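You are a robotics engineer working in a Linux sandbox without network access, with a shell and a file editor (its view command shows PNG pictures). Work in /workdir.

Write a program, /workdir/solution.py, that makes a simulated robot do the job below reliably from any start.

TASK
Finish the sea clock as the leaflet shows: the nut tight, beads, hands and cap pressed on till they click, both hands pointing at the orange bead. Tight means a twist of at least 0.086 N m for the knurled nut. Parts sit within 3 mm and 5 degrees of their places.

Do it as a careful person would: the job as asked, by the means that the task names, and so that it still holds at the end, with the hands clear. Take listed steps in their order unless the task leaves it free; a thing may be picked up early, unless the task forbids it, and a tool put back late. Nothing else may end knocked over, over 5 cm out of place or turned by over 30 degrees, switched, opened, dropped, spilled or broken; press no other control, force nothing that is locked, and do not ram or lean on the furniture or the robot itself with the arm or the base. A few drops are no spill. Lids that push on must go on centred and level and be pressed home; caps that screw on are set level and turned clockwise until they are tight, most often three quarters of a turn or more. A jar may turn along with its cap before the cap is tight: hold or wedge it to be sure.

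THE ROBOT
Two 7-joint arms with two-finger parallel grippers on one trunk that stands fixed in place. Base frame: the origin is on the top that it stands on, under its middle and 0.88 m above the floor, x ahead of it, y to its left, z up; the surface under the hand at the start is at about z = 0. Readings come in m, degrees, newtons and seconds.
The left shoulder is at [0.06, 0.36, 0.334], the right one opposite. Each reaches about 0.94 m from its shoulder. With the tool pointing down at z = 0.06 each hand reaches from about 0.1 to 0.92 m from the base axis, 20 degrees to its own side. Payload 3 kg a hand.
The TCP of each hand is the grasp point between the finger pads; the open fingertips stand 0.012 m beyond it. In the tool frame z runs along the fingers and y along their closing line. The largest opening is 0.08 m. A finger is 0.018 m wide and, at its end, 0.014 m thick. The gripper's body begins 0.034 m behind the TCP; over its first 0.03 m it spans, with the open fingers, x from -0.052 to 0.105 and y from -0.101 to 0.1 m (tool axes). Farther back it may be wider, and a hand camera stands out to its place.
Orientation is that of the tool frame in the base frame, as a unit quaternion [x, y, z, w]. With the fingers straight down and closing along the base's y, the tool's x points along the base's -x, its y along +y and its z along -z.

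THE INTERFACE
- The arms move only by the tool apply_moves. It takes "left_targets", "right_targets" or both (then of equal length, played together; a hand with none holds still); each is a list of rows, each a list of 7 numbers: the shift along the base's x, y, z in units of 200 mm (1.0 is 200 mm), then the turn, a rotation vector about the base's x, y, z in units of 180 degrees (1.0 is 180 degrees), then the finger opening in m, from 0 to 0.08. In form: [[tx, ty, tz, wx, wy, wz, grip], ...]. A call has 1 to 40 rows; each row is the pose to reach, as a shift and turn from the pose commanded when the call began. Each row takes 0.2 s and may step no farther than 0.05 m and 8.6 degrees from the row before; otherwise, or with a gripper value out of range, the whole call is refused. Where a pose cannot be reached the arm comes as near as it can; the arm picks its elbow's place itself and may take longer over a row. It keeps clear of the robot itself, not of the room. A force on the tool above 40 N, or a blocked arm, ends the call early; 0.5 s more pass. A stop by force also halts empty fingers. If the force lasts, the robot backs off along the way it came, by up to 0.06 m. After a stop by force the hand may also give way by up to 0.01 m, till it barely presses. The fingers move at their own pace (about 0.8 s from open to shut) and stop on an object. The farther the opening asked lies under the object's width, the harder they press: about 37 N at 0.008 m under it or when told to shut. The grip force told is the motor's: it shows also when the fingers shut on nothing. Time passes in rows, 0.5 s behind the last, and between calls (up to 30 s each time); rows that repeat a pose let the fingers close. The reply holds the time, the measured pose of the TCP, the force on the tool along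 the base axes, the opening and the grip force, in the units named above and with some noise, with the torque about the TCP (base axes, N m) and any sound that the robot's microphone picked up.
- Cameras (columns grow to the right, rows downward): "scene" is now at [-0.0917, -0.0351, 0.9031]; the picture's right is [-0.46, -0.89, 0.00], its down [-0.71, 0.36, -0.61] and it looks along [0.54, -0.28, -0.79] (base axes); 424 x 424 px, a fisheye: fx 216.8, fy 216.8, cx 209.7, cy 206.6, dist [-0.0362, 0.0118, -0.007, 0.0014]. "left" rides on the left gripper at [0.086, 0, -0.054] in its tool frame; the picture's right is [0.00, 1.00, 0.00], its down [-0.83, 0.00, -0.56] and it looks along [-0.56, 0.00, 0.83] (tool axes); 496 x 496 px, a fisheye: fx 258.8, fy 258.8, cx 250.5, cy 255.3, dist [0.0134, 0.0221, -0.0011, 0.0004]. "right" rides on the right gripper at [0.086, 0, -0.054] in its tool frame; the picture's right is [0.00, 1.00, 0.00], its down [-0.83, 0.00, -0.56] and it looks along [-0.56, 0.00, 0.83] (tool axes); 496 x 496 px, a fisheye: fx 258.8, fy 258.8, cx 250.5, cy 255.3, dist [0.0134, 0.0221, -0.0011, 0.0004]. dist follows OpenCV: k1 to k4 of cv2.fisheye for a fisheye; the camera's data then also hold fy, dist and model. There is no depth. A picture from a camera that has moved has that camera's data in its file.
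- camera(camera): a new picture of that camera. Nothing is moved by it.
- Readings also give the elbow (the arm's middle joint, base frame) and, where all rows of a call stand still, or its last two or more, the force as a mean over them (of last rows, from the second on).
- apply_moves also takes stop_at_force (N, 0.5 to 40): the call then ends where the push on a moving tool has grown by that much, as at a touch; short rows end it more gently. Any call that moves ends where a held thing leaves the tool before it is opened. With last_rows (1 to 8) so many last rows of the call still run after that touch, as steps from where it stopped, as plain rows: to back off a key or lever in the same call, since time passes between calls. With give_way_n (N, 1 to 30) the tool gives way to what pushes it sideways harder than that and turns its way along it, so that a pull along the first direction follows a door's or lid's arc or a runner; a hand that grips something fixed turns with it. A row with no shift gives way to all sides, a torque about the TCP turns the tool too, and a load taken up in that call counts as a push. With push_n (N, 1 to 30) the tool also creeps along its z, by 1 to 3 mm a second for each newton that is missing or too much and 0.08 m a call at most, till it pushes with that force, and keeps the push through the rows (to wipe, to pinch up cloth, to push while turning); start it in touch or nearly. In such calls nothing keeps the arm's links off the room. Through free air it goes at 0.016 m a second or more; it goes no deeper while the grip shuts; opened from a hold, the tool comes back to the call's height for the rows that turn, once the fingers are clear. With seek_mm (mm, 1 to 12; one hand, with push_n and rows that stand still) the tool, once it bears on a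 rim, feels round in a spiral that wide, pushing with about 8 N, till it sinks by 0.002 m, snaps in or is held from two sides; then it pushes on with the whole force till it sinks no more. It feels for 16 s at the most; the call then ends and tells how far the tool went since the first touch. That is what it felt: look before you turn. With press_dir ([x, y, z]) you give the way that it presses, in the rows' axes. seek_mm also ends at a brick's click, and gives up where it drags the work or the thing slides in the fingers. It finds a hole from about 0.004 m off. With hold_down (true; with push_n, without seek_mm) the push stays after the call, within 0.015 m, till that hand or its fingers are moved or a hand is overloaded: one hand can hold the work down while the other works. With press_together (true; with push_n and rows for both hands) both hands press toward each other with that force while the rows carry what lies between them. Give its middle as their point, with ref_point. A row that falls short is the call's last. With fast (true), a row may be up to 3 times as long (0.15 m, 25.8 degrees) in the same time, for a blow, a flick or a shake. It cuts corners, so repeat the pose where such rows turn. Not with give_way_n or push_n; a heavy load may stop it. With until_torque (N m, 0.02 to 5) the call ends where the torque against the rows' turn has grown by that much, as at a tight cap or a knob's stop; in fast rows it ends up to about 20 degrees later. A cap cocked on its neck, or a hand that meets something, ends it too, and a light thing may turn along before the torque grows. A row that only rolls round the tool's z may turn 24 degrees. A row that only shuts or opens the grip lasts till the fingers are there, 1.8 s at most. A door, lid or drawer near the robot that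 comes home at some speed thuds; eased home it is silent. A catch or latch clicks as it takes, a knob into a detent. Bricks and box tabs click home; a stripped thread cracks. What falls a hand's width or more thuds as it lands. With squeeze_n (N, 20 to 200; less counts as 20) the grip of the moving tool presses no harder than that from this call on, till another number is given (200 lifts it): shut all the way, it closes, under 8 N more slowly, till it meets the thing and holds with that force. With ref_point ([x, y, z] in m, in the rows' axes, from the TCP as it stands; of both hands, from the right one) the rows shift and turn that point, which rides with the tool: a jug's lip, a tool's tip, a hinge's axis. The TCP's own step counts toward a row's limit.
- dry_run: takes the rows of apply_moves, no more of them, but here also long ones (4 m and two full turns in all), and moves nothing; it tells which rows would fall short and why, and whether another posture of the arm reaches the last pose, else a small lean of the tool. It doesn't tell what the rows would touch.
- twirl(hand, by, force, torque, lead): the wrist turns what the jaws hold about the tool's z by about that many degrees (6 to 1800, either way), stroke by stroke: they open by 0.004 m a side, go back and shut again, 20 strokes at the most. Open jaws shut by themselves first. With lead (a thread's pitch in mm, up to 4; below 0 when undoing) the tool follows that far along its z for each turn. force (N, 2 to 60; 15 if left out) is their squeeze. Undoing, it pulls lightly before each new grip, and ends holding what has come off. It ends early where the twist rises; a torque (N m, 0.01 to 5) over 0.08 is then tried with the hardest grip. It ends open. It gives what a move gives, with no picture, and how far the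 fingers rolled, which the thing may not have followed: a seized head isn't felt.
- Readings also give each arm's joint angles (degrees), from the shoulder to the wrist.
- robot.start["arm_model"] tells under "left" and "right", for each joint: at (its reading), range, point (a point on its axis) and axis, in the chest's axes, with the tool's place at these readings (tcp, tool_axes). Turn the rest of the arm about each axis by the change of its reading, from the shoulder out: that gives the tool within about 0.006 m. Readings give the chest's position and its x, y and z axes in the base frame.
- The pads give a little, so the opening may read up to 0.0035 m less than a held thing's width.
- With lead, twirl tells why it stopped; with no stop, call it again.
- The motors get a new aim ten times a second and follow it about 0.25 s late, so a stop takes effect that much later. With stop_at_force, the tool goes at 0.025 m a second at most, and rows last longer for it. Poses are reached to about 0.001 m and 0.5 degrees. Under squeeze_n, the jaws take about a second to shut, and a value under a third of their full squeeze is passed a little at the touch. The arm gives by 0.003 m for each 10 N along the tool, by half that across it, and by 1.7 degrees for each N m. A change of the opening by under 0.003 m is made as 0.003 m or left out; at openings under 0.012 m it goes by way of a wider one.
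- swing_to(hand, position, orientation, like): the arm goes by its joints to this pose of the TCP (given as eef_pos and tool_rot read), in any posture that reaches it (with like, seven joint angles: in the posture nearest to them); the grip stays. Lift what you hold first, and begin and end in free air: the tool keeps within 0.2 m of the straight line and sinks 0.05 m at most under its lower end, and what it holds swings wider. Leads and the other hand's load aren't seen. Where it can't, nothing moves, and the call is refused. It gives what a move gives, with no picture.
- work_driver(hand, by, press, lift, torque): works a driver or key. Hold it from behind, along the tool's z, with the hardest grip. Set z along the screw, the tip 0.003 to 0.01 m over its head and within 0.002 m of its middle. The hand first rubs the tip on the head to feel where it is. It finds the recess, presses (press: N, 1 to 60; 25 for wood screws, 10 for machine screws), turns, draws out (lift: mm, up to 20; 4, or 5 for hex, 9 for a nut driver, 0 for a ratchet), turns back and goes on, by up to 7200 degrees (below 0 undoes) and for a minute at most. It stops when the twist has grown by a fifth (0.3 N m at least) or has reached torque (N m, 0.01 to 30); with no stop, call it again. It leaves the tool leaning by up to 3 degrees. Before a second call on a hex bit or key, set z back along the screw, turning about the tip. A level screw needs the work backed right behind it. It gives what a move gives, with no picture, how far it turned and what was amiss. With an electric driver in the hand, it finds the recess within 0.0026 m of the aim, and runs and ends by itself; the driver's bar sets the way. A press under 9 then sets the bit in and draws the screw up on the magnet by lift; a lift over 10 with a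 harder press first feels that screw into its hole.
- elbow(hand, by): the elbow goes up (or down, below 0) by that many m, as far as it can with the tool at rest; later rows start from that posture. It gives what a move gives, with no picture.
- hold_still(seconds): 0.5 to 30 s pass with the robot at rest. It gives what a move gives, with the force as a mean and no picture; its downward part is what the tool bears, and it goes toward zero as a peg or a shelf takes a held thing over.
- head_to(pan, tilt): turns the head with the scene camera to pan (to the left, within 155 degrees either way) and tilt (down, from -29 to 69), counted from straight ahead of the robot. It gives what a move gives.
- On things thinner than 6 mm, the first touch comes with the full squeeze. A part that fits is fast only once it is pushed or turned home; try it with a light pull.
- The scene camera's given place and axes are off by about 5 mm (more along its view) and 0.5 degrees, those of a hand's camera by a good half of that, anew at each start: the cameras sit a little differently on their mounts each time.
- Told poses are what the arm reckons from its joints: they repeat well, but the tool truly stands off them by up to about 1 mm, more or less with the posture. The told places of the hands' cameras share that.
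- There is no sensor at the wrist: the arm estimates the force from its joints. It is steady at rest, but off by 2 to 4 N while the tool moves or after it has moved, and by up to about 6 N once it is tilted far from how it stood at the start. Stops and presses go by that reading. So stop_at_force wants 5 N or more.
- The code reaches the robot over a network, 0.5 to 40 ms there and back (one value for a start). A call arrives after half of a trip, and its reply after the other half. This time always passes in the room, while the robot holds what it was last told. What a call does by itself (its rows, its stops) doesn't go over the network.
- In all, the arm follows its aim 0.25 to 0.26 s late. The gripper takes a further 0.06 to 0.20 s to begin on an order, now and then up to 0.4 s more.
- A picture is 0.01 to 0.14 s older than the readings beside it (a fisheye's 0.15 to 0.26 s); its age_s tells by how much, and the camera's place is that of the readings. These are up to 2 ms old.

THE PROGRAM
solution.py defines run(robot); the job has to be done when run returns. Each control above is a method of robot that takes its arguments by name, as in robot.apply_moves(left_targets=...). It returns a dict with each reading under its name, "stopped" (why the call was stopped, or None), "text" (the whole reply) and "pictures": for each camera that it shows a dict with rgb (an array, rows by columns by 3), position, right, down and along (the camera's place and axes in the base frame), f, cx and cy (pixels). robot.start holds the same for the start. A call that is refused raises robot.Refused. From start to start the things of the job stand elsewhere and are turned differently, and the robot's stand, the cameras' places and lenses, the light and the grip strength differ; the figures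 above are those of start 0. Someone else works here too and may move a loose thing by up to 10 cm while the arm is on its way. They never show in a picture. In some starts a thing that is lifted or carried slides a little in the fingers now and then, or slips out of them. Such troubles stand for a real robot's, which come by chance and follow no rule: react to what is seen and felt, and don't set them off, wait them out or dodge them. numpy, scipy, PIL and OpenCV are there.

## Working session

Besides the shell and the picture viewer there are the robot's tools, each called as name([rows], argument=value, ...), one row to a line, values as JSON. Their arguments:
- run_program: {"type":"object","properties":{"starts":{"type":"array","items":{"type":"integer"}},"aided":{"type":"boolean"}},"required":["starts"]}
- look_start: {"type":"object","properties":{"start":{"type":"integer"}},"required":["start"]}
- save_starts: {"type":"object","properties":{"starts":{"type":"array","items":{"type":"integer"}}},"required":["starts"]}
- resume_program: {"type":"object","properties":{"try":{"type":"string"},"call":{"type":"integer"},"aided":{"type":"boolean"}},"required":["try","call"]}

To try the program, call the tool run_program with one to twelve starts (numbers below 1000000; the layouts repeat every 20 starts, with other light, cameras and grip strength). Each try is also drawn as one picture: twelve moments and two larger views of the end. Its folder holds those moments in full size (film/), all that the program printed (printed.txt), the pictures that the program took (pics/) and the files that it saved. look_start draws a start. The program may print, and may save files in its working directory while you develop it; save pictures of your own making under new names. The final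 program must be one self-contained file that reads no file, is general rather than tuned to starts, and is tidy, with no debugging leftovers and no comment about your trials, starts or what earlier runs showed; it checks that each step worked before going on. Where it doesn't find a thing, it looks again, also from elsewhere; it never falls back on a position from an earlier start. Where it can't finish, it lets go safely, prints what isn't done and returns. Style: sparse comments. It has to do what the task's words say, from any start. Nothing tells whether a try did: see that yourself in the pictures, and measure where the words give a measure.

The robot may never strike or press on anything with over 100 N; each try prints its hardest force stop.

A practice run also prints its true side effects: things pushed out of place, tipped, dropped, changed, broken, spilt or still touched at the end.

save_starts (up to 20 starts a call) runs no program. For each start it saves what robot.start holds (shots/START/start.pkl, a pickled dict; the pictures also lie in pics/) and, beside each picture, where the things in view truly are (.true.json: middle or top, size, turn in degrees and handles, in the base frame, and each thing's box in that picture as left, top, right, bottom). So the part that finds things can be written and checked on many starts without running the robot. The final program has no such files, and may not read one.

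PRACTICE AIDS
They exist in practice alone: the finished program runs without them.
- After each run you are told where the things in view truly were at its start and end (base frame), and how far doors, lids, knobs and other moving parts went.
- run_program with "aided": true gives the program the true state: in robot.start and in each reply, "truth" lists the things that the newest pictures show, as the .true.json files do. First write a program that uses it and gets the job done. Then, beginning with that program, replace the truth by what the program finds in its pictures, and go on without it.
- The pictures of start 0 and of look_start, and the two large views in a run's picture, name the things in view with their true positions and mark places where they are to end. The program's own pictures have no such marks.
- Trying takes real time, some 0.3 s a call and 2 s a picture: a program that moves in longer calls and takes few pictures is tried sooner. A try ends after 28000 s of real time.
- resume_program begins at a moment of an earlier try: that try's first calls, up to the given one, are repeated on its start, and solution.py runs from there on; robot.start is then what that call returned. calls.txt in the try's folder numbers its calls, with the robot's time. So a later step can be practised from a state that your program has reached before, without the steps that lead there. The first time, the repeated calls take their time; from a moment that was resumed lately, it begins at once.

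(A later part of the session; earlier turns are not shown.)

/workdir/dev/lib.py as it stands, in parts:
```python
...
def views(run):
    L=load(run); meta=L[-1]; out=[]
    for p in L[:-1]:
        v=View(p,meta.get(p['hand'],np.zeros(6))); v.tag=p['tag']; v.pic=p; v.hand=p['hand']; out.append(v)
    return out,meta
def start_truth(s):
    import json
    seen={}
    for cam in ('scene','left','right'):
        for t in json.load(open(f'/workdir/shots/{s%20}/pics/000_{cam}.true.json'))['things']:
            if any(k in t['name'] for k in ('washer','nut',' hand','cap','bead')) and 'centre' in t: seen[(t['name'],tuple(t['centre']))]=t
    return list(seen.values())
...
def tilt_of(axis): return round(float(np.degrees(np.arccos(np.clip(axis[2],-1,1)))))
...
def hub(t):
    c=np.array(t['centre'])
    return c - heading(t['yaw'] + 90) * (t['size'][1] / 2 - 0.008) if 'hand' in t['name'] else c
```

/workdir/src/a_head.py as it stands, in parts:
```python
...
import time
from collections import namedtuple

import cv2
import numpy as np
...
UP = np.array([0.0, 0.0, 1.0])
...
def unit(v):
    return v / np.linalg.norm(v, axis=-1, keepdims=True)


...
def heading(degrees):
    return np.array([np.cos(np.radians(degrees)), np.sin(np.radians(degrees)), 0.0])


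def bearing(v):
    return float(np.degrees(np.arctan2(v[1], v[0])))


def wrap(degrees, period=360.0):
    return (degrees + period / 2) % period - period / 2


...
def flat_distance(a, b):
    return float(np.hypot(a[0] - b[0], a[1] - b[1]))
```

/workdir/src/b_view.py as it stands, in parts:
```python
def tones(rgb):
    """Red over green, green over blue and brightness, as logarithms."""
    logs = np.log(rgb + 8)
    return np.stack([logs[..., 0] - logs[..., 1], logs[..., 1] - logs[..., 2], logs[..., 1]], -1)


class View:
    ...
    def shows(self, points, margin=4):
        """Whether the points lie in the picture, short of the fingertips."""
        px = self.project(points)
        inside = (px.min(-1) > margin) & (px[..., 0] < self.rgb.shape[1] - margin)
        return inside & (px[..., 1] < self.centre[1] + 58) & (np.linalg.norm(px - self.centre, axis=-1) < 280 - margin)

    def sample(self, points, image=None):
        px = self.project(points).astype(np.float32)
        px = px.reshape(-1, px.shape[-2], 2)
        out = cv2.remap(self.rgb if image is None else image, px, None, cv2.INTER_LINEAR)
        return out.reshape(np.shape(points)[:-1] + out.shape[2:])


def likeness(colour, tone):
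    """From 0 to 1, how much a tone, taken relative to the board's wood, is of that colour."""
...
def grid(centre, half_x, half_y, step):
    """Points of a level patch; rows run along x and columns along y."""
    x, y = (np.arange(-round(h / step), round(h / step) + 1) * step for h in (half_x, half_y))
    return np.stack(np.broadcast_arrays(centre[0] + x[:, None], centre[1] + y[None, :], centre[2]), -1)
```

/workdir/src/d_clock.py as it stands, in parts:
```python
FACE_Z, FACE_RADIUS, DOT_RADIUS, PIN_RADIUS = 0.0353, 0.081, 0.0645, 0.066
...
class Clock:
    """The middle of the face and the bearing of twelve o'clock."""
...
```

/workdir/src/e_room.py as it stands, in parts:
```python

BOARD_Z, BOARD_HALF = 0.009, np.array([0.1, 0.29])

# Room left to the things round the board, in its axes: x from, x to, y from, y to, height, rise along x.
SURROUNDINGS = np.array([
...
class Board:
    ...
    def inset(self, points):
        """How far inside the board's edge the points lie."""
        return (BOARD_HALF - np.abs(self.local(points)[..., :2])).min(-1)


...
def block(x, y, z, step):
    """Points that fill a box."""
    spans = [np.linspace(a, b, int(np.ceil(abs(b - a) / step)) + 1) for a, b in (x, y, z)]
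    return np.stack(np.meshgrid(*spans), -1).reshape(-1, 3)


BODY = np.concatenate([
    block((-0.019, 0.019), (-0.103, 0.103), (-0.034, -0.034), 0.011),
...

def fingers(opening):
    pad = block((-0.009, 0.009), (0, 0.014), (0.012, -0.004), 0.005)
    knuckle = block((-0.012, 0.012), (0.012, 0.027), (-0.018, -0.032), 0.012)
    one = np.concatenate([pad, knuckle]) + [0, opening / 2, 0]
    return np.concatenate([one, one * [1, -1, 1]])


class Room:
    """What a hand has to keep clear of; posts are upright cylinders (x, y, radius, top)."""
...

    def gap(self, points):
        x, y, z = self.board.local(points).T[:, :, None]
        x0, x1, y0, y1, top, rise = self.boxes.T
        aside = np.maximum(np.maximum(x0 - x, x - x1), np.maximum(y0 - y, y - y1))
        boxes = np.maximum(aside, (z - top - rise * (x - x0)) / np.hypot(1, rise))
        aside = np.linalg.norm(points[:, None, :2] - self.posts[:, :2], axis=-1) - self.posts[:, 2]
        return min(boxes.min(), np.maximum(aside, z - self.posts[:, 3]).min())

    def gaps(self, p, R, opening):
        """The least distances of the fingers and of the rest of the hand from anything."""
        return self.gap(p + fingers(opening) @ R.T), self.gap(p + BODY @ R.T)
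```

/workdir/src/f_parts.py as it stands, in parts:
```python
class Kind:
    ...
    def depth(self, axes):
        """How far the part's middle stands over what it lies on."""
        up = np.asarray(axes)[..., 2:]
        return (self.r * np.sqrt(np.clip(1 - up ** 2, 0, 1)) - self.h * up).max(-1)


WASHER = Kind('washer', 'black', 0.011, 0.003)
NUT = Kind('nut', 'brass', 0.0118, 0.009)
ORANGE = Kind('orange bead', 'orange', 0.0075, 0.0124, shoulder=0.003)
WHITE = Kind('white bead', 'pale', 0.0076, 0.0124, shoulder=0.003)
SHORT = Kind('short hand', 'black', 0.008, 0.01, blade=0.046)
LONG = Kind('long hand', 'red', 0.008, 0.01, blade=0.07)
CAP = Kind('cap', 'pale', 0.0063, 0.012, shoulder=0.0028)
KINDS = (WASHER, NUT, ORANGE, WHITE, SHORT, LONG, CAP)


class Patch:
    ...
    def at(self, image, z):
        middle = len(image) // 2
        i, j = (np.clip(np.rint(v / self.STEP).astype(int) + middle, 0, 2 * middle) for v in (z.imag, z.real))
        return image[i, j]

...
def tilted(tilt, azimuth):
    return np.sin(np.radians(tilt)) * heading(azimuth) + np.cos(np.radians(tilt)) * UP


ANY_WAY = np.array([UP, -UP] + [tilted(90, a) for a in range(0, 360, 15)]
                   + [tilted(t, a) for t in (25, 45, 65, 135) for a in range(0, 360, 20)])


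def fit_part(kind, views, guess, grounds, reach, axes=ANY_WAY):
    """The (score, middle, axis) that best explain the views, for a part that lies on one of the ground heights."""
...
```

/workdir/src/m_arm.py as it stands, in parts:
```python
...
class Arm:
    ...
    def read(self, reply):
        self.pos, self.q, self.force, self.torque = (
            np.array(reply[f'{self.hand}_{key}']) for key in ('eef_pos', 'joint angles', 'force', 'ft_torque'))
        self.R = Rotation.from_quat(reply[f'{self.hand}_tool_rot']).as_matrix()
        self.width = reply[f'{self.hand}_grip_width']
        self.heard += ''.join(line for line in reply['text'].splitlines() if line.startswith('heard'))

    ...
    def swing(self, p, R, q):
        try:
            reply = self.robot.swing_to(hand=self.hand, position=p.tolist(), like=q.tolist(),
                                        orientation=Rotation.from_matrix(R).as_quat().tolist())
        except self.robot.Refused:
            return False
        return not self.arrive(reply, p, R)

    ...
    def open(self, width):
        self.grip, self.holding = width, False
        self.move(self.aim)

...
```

View /tmp/a.png

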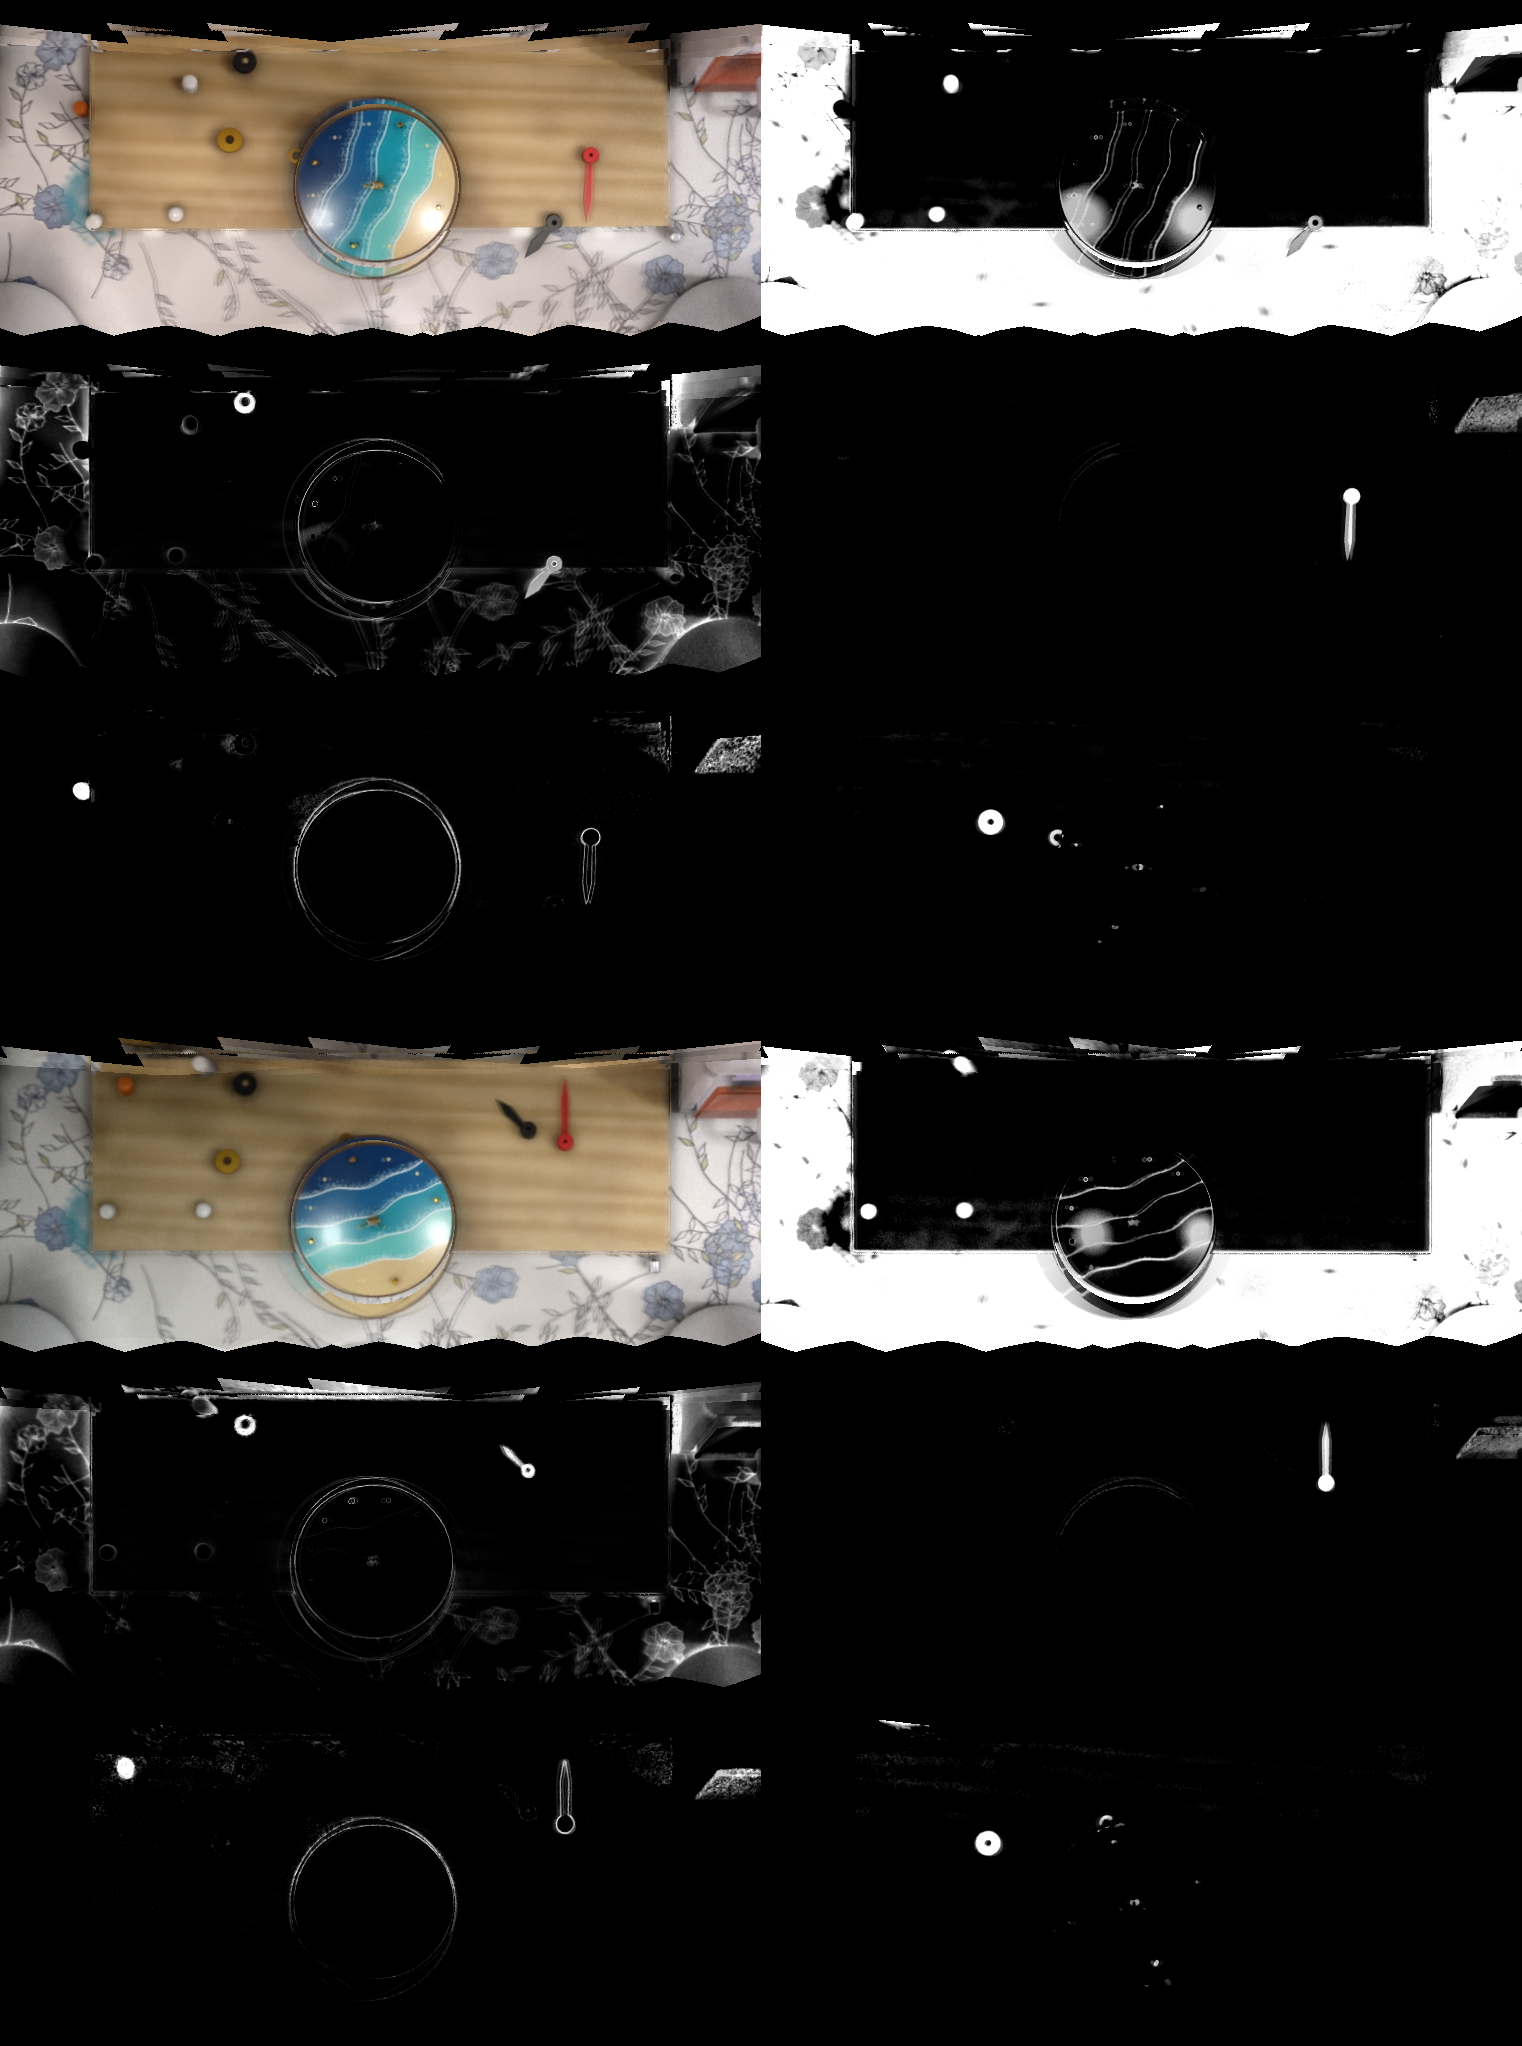

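```bash
cd /workdir; python - <<'E'
s=open('src/e_room.py').read()
s=s.replace('''def fingers(opening):''','''def berth(p, R):
    """The nearest place to p at which the hand is far enough from the arms' bases to swing."""
    for _ in range(3 if p[2] < 0.4 else 0):
        out = ((p + BODY @ R.T)[:, None] - BASES).reshape(-1, 3) * [1, 1, 0]
        out = out[np.linalg.norm(out, axis=1).argmin()]
        p = p + unit(out) * max(0.0, 0.142 - np.linalg.norm(out))
    return p


def fingers(opening):''')
s=s.replace('''BOARD_Z, BOARD_HALF = 0.009, np.array([0.1, 0.29])
''','''BOARD_Z, BOARD_HALF = 0.009, np.array([0.1, 0.29])
BASES = np.array([[0.06, 0.36, 0.0], [0.06, -0.36, 0.0]])
''')
s=s.replace('''    def gap(self, points):
        x, y, z''','''    def distances(self, points):
        x, y, z''').replace('''        return min(boxes.min(), np.maximum(aside, z - self.posts[:, 3]).min())
''','''        return np.minimum(boxes.min(1), np.maximum(aside, z - self.posts[:, 3]).min(1))
''').replace('''        return self.gap(p + fingers(opening) @ R.T), self.gap(p + BODY @ R.T)''','''        return [self.distances(p + points @ R.T).min() for points in (fingers(opening), BODY)]''')
s=s.replace('''def fingers(opening):
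    pad = block((-0.009, 0.009), (0, 0.014), (0.012, -0.004), 0.005)
    knuckle = block((-0.012, 0.012), (0.012, 0.027), (-0.018, -0.032), 0.012)
    one = np.concatenate([pad, knuckle]) + [0, opening / 2, 0]
''','''def fingers(opening):
    one = FINGER + [0, opening / 2, 0]
''').replace('''BODY = np.concatenate([''','''FINGER = np.concatenate([
    block((-0.009, 0.009), (0, 0.014), (0.012, -0.004), 0.005),
    block((-0.012, 0.012), (0.012, 0.027), (-0.018, -0.032), 0.012),
])
BODY = np.concatenate([''')
open('src/e_room.py','w').write(s)

s=open('src/f_parts.py').read()
s+='''

def fit_blade(kind, views, root, slopes):
    """The (score, direction) of a hand's blade, which starts near root and rises by one of the slopes."""
    stations, across = np.linspace(0.011, kind.blade - 0.005, 20), np.linspace(-0.009, 0.009, 19)
    profile = (1 - (across / 0.0037) ** 2) * np.exp(-0.5 * (across / 0.0037) ** 2)
    profile = (profile - profile.mean()) / 3.8
    images = [likeness(kind.colour, tones(view.rgb) - view.wood).astype(np.float32) for view in views]

    def score(way, shift):
        points = root + stations[:, None, None] * way + (across[:, None] + shift) * unit(np.cross(way, UP))
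        return np.mean([view.sample(points, image) @ profile for view, image in zip(views, images)])

    slope, pointing = max(product(slopes, range(0, 360, 3)), key=lambda c: score(tilted(90 - c[0], c[1]), 0))
    ways = [tilted(90 - slope, pointing + d) for d in np.arange(-4, 4.1, 0.5)]
    way, shift = max(product(ways, np.linspace(-0.0012, 0.0012, 7)), key=lambda c: score(*c) - 5e3 * c[1] ** 2)
    return score(way, shift), way


class Part:
    """A loose part as it was last seen; blade is the direction in which a hand points."""

    def __init__(self, kind, score, centre, axis=UP, blade=None):
        self.kind, self.score, self.centre, self.axis, self.blade = kind, score, centre, axis, blade
        self.upright, self.ground = axis[2] > 0.98, centre[2] - kind.depth(axis)

    def along_blade(self):
        if self.blade is None:
            return np.zeros((0, 3))
        return self.centre - BLADE_DROP * self.axis + np.arange(0.012, self.kind.blade, 0.004)[:, None] * self.blade

    def posts(self):
        body = [*self.centre[:2], self.kind.radius + 0.002 * (not self.upright), 2 * self.centre[2] - self.ground]
        return [body] + [[x, y, 0.004, z + 0.001] for x, y, z in self.along_blade()]
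'''
s=s.replace("KINDS = (WASHER, NUT, ORANGE, WHITE, SHORT, LONG, CAP)\n","BLADE_DROP = 0.004\n")
open('src/f_parts.py','w').write(s)
s=open('src/a_head.py').read()
s=s.replace("from collections import namedtuple\n","from collections import namedtuple\nfrom itertools import product\n")
open('src/a_head.py','w').write(s)
E
cat > src/g_scene.py <<'E'


class Seat(namedtuple('Seat', 'kind hour rise')):
    """Where a part belongs: on the pin at an hour or else on the spindle, that far over the face."""

    def centre(self, clock):
        foot = clock.centre if self.hour is None else clock.at(self.hour, PIN_RADIUS)
        return foot + (self.rise + self.kind.height / 2) * UP

    def __str__(self):
        return self.kind.name + ('' if self.hour is None else f" at {self.hour} o'clock")


SEATS = (Seat(WASHER, None, 0.0), Seat(NUT, None, 0.003), Seat(ORANGE, 12, 0.0), Seat(WHITE, 3, 0.0),
         Seat(WHITE, 6, 0.0), Seat(WHITE, 9, 0.0), Seat(SHORT, None, 0.012), Seat(LONG, None, 0.0222),
         Seat(CAP, None, 0.0325))
PEG_Z, PIN_TOP, SPINDLE_TOP = 0.017, 0.0105, 0.038


def peaks(image, floor, count):
    """The cells of the highest local maxima."""
    cells = np.argwhere((image == ndimage.maximum_filter(image, 15)) & (image > floor))
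    return sorted(map(tuple, cells), key=lambda cell: -image[cell])[:count]


def standing_out(views, points, weights):
    """How far the views disagree about the ground at each point, as they do where something stands on it."""
    near, flat = np.ones((3, 3)), []
    for view in views:
        light = cv2.GaussianBlur(tones(view.sample(points))[..., 2], (0, 0), 0.7)
        flat.append(light - cv2.GaussianBlur(light, (0, 0), 7))
    total, weight = 0, 1e-6
    for (a, wa), (b, wb) in combinations(zip(flat, weights), 2):
        apart = np.maximum(np.maximum(a - cv2.dilate(b, near), cv2.erode(b, near) - a),
                           np.maximum(b - cv2.dilate(a, near), cv2.erode(a, near) - b))
        total, weight = total + wa * wb * np.clip(apart, 0, 0.1), weight + wa * wb
    return cv2.GaussianBlur(total / weight, (0, 0), 4) * 20


class Scene:
    """What is known of the board, the clock and the parts."""

    def __init__(self, board, clock):
        self.board, self.clock, self.parts, self.peg, self.to_do = board, clock, [], None, list(SEATS)

    def ground(self, points):
        on_face = np.linalg.norm((points - self.clock.centre)[..., :2], axis=-1) < FACE_RADIUS
        return np.where(on_face, FACE_Z, BOARD_Z * (self.board.inset(points) > 0))

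    def grounds(self, kind, p):
        """The heights on which a part near p may lie."""
        near = self.ground(p + np.array([0.005 * heading(a) for a in range(0, 360, 45)]))
        if kind is WASHER and (self.peg is None or flat_distance(p, self.peg) < 0.006):
            near = np.r_[near, PEG_Z]
        return np.unique(near)

    def fixtures(self):
        clock, face = self.clock, self.clock.centre[2]
        posts = [[*base[:2], 0.092, 0.42] for base in BASES] + [[0, 0, 0.05, 1]]
        posts += [[*clock.centre[:2], FACE_RADIUS + 0.002, face], [*clock.at(12, 0.089)[:2], 0.009, 0.022]]
        posts += [[*clock.centre[:2], 0.012, face + 0.012], [*clock.centre[:2], 0.008, face + 0.045]]
        posts += [[*clock.at(hour, PIN_RADIUS)[:2], 0.008, face + 0.013] for hour in (3, 6, 9, 12)]
        for seat in SEATS:
            if seat.kind.blade and seat not in self.to_do:
                posts += Part(seat.kind, 1, seat.centre(clock), UP, heading(clock.noon)).posts()[1:]
        return posts + ([] if self.peg is None else [[*self.peg[:2], 0.006, PEG_Z + 0.006]])

    def room(self, but=None):
        """All that is in a hand's way, but for the small things at one place."""
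        posts = self.fixtures() + [post for part in self.parts if part.score > 0.4 for post in part.posts()]
        return Room(self.board, [p for p in posts if but is None or p[2] > 0.02 or flat_distance(p, but) > 0.004])

    def measure(self, colour, views, guess, reach):
        """The loose part of that colour that best explains the views."""
        found = []
        for kind in {seat.kind for seat in self.to_do if seat.kind.colour == colour}:
            grounds = self.grounds(kind, guess)
            level = len(grounds) == 1 and grounds[0] > 0 or kind is WASHER
            axes = ANY_WAY[:1] if kind.blade else ANY_WAY[:STEADY] if level else ANY_WAY
            score, centre, axis = fit_part(kind, views, guess, grounds, reach, axes)
            blade = None
            if kind.blade:
                slopes = [0] if level or len(views) == 1 else range(-10, 51, 10)
                fit, blade = fit_blade(kind, views, centre - BLADE_DROP * UP, slopes)
                score, axis = (score + min(fit, 1)) / 2, unit(UP - blade * blade[2])
            found.append(Part(kind, score, centre, -axis if axis[2] < 0 and not kind.domed else axis, blade))
        return max(found, key=lambda part: part.score)

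    def scan(self, views):
        """Lists what may be loose parts, the likeliest first."""
        points = self.board.centre + grid([-0.05, 0, 0], 0.2, 0.4, 0.001) @ self.board.axes.T
        points[..., 2] = self.ground(points)
        raised = points + 0.008 * UP
        weights = np.array([view.shows(raised) * unit(view.eye - raised)[..., 2] ** 8 for view in views], np.float32)
        alike = dict.fromkeys({seat.kind.colour for seat in self.to_do}, 0)
        for view, share in zip(views, weights / (weights.sum(0) + 1e-9)):
            tone = tones(view.sample(raised)) - view.wood
            alike = {colour: total + share * likeness(colour, tone) for colour, total in alike.items()}
        guesses = []
        for colour, image in alike.items():
            blobs = cv2.GaussianBlur(image, (0, 0), 4) - cv2.GaussianBlur(image, (0, 0), 12)
            guesses += [(colour, cell, 0) for cell in peaks(blobs, 0.15, 60)]
        if 'pale' in alike:
            cloth = ndimage.binary_erosion(points[..., 2] == 0, iterations=4)
            odd = standing_out(views, points, weights) * cloth
            guesses += [('pale', cell, odd[cell]) for cell in peaks(odd, 0.1, 60)]
        fixed = Room(self.board, [post for post in self.fixtures() if post[2] != 0.006])
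        found = []
        for colour, cell, odd in guesses:
            if fixed.distances(raised[cell][None])[0] > 0.003:
                nearest = [views[k] for k in np.argsort(-weights[:, cell[0], cell[1]])[:3] if weights[k][cell] > 0]
                found.append(self.measure(colour, nearest, points[cell], 0.004))
                found[-1].odd = odd
        self.parts = []
        for part in sorted(found, key=lambda part: -part.score):
            if part.score > 0.1 and all(flat_distance(part.centre, other.centre) > 0.011 for other in self.parts):
                self.parts.append(part)
E
python - <<'E'
s=open('/workdir/src/a_head.py').read()
s=s.replace("from itertools import product\n","from itertools import combinations, product\n")
open('/workdir/src/a_head.py','w').write(s)
s=open('/workdir/src/f_parts.py').read()
s=s.replace('''                   + [tilted(t, a) for t in (25, 45, 65, 135) for a in range(0, 360, 20)])
''','''                   + [tilted(t, a) for t in (25, 45, 65, 135) for a in range(0, 360, 20)])
STEADY = 26
''')
open('/workdir/src/f_parts.py','w').write(s)
E
cat > /tmp/t.py <<'E'
exec(open('/workdir/dev/lib.py').read())
for run,s in (('022_start0',0),('022_start1',1),('022_start4',4),('022_start6',6),('021',8),('022_start11',11)):
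    vs,meta=views(run)
    rows=[v for v in vs if v.tag=='row']
    sc=Scene(Board(*meta['board']),Clock(*meta['clock_right']))
    t0=time.time(); sc.scan(rows); print('start',s,'time %.1f'%(time.time()-t0))
    T=start_truth(s)
    for p in sc.parts[:16]:
        t=min(T,key=lambda t:flat_distance(hub(t),p.centre)); d=flat_distance(hub(t),p.centre)
        print('  %-11s %.2f odd %.2f'%(p.kind.name,p.score,p.odd),np.round(p.centre*1000).astype(int),'T',tilt_of(p.axis), '' if p.blade is None else 'pt %.1f'%bearing(p.blade), ('== %s %.1f T%d %s'%(t['name'],d*1000,t['tilt'],wrap(t['yaw']+90) if 'hand' in t['name'] else '')) if d<0.012 else '')
E
python /tmp/t.py
```

```text
Traceback (most recent call last):
  File "/tmp/t.py", line 6, in <module>
    t0=time.time(); sc.scan(rows); print('start',s,'time %.1f'%(time.time()-t0))
                    ~~~~~~~^^^^^^
  File "/workdir/src/g_scene.py", line 112, in scan
    found.append(self.measure(colour, nearest, points[cell], 0.004))
                 ~~~~~~~~~~~~^^^^^^^^^^^^^^^^^^^^^^^^^^^^^^^^^^^^^^
  File "/workdir/src/g_scene.py", line 80, in measure
    score, centre, axis = fit_part(kind, views, guess, grounds, reach, axes)
                          ~~~~~~~~^^^^^^^^^^^^^^^^^^^^^^^^^^^^^^^^^^^^^^^^^^
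  File "/workdir/src/f_parts.py", line 98, in fit_part
    coarse = sum(patch.score(centres, axes) for patch in patches).argmax(0)
             ^^^^^^^^^^^^^^^^^^^^^^^^^^^^^^^^^^^^^^^^^^^^^^^^^^^^^^^^^^^
AttributeError: 'int' object has no attribute 'argmax'
```

```bash
cd /workdir; python - <<'E'
s=open('/workdir/src/g_scene.py').read()
s=s.replace('''            if fixed.distances(raised[cell][None])[0] > 0.003:
                nearest = [views[k] for k in np.argsort(-weights[:, cell[0], cell[1]])[:3] if weights[k][cell] > 0]
''','''            nearest = [views[k] for k in np.argsort(-weights[:, cell[0], cell[1]])[:3] if weights[k][cell] > 0]
            if nearest and fixed.distances(raised[cell][None])[0] > 0.003:
''')
open('/workdir/src/g_scene.py','w').write(s)
E
python /tmp/t.py
```

```text
start 0 time 17.4
  long hand   0.90 odd 0.00 [ 272 -173   14] T 0 pt -79.0 == long hand 0.7 T0 -79.0
  orange bead 0.77 odd 0.00 [350 288  10] T 45  == orange hour bead 0.9 T43 
  nut         0.74 odd 0.00 [297 126  13] T 0  == knurled nut 1.0 T0 
  white bead  0.72 odd 0.00 [213 196  15] T 0  == white hour bead 0.4 T0 
  white bead  0.66 odd 0.00 [200 234  15] T 0  == white hour bead 0.3 T0 
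  cap         0.66 odd 0.00 [361 162  15] T 0  == white hour bead 0.4 T0 
  white bead  0.59 odd 0.00 [ 222 -172   15] T 180  == short hand 0.4 T0 100.0
  cap         0.55 odd 0.00 [ 245 -267   15] T 0  == spindle cap 0.5 T0 
  washer      0.43 odd 0.00 [351 126  19] T 0  == washer 2.2 T0 
  white bead  0.41 odd 0.00 [389 125  19] T 45  
  long hand   0.37 odd 0.00 [ 276 -217   14] T 0 pt 92.0 
  washer      0.34 odd 0.00 [ 220 -142   20] T 90  
  short hand  0.32 odd 0.00 [393 236  14] T 0 pt -96.5 
  cap         0.32 odd 0.00 [ 103 -241    6] T 90  
  cap         0.31 odd 0.00 [ 98 -78   6] T 90  
  white bead  0.31 odd 0.00 [224 -51  43] T 90  
start 1 time 20.8
  orange bead 1.09 odd 0.00 [296 308   6] T 180  == orange hour bead 1.9 T180 
  long hand   0.82 odd 0.00 [ 300 -239   14] T 0 pt 12.0 == long hand 1.4 T0 12.0
  white bead  0.70 odd 0.00 [209 229  15] T 0  == white hour bead 1.0 T0 
  white bead  0.67 odd 0.00 [203 182  15] T 0  == white hour bead 1.0 T0 
  cap         0.64 odd 0.00 [371 194  15] T 0  == white hour bead 2.2 T0 
  nut         0.60 odd 0.00 [296 127  13] T 0  == knurled nut 2.4 T0 
  washer      0.55 odd 0.00 [351 126  19] T 0  == washer 2.3 T0 
  short hand  0.45 odd 0.00 [ 195 -159   14] T 0 pt -166.5 == short hand 0.7 T0 -167.0
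  cap         0.43 odd 0.00 [386 236  17] T 65  
  short hand  0.34 odd 0.00 [393 248   5] T 0 pt -89.5 
  cap         0.34 odd 0.00 [ 267 -295   15] T 90  == spindle cap 3.4 T0 
  white bead  0.33 odd 0.00 [ 89 -48   8] T 90  
  long hand   0.30 odd 0.00 [ 338 -228   14] T 0 pt -161.5 
  white bead  0.29 odd 0.79 [279 285  17] T 90  
  white bead  0.29 odd 0.46 [ 202 -308    8] T 90  
  cap         0.29 odd 0.00 [380 293   6] T 90  
start 4 time 20.8
  long hand   0.86 odd 0.00 [ 260 -220   14] T 0 pt 177.0 == long hand 1.5 T0 177.0
  white bead  0.80 odd 0.00 [333 180  15] T 0  == white hour bead 0.2 T0 
  orange bead 0.77 odd 0.00 [308 289   6] T 0  == orange hour bead 0.4 T0 
  nut         0.75 odd 0.00 [276 140  14] T 0  == knurled nut 0.5 T0 
  white bead  0.65 odd 0.00 [203 195  15] T 0  == white hour bead 0.9 T0 
  white bead  0.54 odd 0.00 [196 275  18] T 25  == white hour bead 1.3 T0 
  washer      0.45 odd 0.00 [352 125  18] T 0  == washer 1.1 T0 
  cap         0.44 odd 0.00 [386 245  15] T 90  
  cap         0.43 odd 0.00 [389 145  18] T 45  
  short hand  0.42 odd 0.00 [ 192 -183   14] T 0 pt 138.5 == short hand 1.4 T0 139.0
  white bead  0.40 odd 0.00 [ 385 -159   17] T 90  
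  white bead  0.35 odd 0.00 [86 67  8] T 90  
  white bead  0.35 odd 0.00 [385 -69  17] T 90  
  long hand   0.32 odd 0.00 [ 220 -213   14] T 0 pt -13.5 
  cap         0.31 odd 0.00 [ 85 -74   6] T 90  
  white bead  0.31 odd 0.00 [85 38  8] T 90  
start 6 time 22.7
  long hand   0.84 odd 0.00 [ 298 -195   14] T 0 pt 0.0 == long hand 1.1 T0 0.0
  white bead  0.76 odd 0.00 [228 166  15] T 0  == white hour bead 0.8 T0 
  nut         0.71 odd 0.00 [277 143  13] T 0  == knurled nut 0.3 T0 
  white bead  0.71 odd 0.00 [227 262  15] T 0  == white hour bead 0.8 T0 
  orange bead 0.64 odd 0.00 [353 245  15] T 0  == orange hour bead 0.6 T0 
  short hand  0.55 odd 0.00 [ 308 -157   14] T 0 pt 41.0 == short hand 1.7 T0 43.0
  washer      0.55 odd 0.00 [ 324 -142   20] T 90  
  cap         0.52 odd 0.00 [372 167  15] T 90  == white hour bead 1.0 T0 
  washer      0.42 odd 0.00 [352 125  19] T 0  == washer 1.5 T0 
  white bead  0.38 odd 0.00 [ 389 -150   17] T 90  
  long hand   0.36 odd 0.00 [ 340 -199   14] T 0 pt 175.0 
  white bead  0.33 odd 0.00 [  97 -271    8] T 90  
  cap         0.32 odd 0.00 [370 280  15] T 90  
  cap         0.32 odd 0.00 [ 93 -42   6] T 90  
  short hand  0.30 odd 0.00 [387 227  14] T 40 pt -124.5 
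  short hand  0.30 odd 0.00 [393 240   5] T 40 pt -125.0 
start 8 time 18.6
  long hand   0.89 odd 0.00 [ 272 -216   14] T 0 pt 95.0 == long hand 0.6 T0 95.0
  white bead  0.78 odd 0.00 [345 209  15] T 0  == white hour bead 1.4 T0 
  orange bead 0.63 odd 0.00 [353 243  15] T 0  == orange hour bead 1.9 T0 
  white bead  0.63 odd 0.00 [211 192  15] T 0  == white hour bead 0.5 T0 
  nut         0.58 odd 0.00 [297 126  13] T 0  == knurled nut 0.8 T0 
  cap         0.55 odd 0.00 [ 211 -279   15] T 0  == spindle cap 0.1 T0 
  short hand  0.51 odd 0.00 [ 182 -151   14] T 0 pt -13.0 == short hand 1.3 T0 -12.0
  washer      0.45 odd 0.00 [351 124  19] T 0  == washer 2.2 T0 
  long hand   0.41 odd 0.00 [ 272 -173   14] T 0 pt -90.0 
  cap         0.31 odd 0.00 [256 286   8] T 65  
  white bead  0.31 odd 0.00 [104 -40   8] T 90  
  cap         0.31 odd 0.00 [  98 -270    9] T 45  
  white bead  0.30 odd 0.00 [393 342   8] T 90  
  white bead  0.28 odd 0.61 [ 201 -308    8] T 90  
  white bead  0.28 odd 0.00 [107 247   8] T 90  
  white bead  0.27 odd 0.00 [224 -57  43] T 90  
start 11 time 18.8
  long hand   0.86 odd 0.00 [ 338 -216   14] T 0 pt 128.5 == long hand 0.4 T0 128.0
  white bead  0.83 odd 0.00 [259 205  15] T 0  == white hour bead 1.1 T0 
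  orange bead 0.81 odd 0.00 [359 289  10] T 45  == orange hour bead 4.6 T85 
  white bead  0.75 odd 0.00 [225 221  15] T 0  == white hour bead 1.0 T0 
  nut         0.72 odd 0.00 [297 125  14] T 0  == knurled nut 0.1 T0 
  short hand  0.70 odd 0.00 [ 175 -137    5] T 40 pt -21.5 == short hand 3.2 T35 -18.0
  white bead  0.68 odd 0.00 [347 164  15] T 0  == white hour bead 0.8 T0 
  cap         0.53 odd 0.00 [ 209 -227   15] T 0  == spindle cap 1.1 T0 
  white bead  0.43 odd 0.00 [387 126  17] T 90  
  washer      0.43 odd 0.00 [351 124  19] T 0  == washer 1.9 T0 
  long hand   0.40 odd 0.00 [ 313 -179   14] T 0 pt -57.0 
  cap         0.36 odd 0.00 [ 178 -151    6] T 90  
  white bead  0.36 odd 0.00 [377 289  10] T 45  
  cap         0.35 odd 0.00 [ 177 -123    9] T 45  
  white bead  0.34 odd 0.00 [372 278  19] T 45  
  cap         0.31 odd 0.00 [342 286   6] T 90  
```

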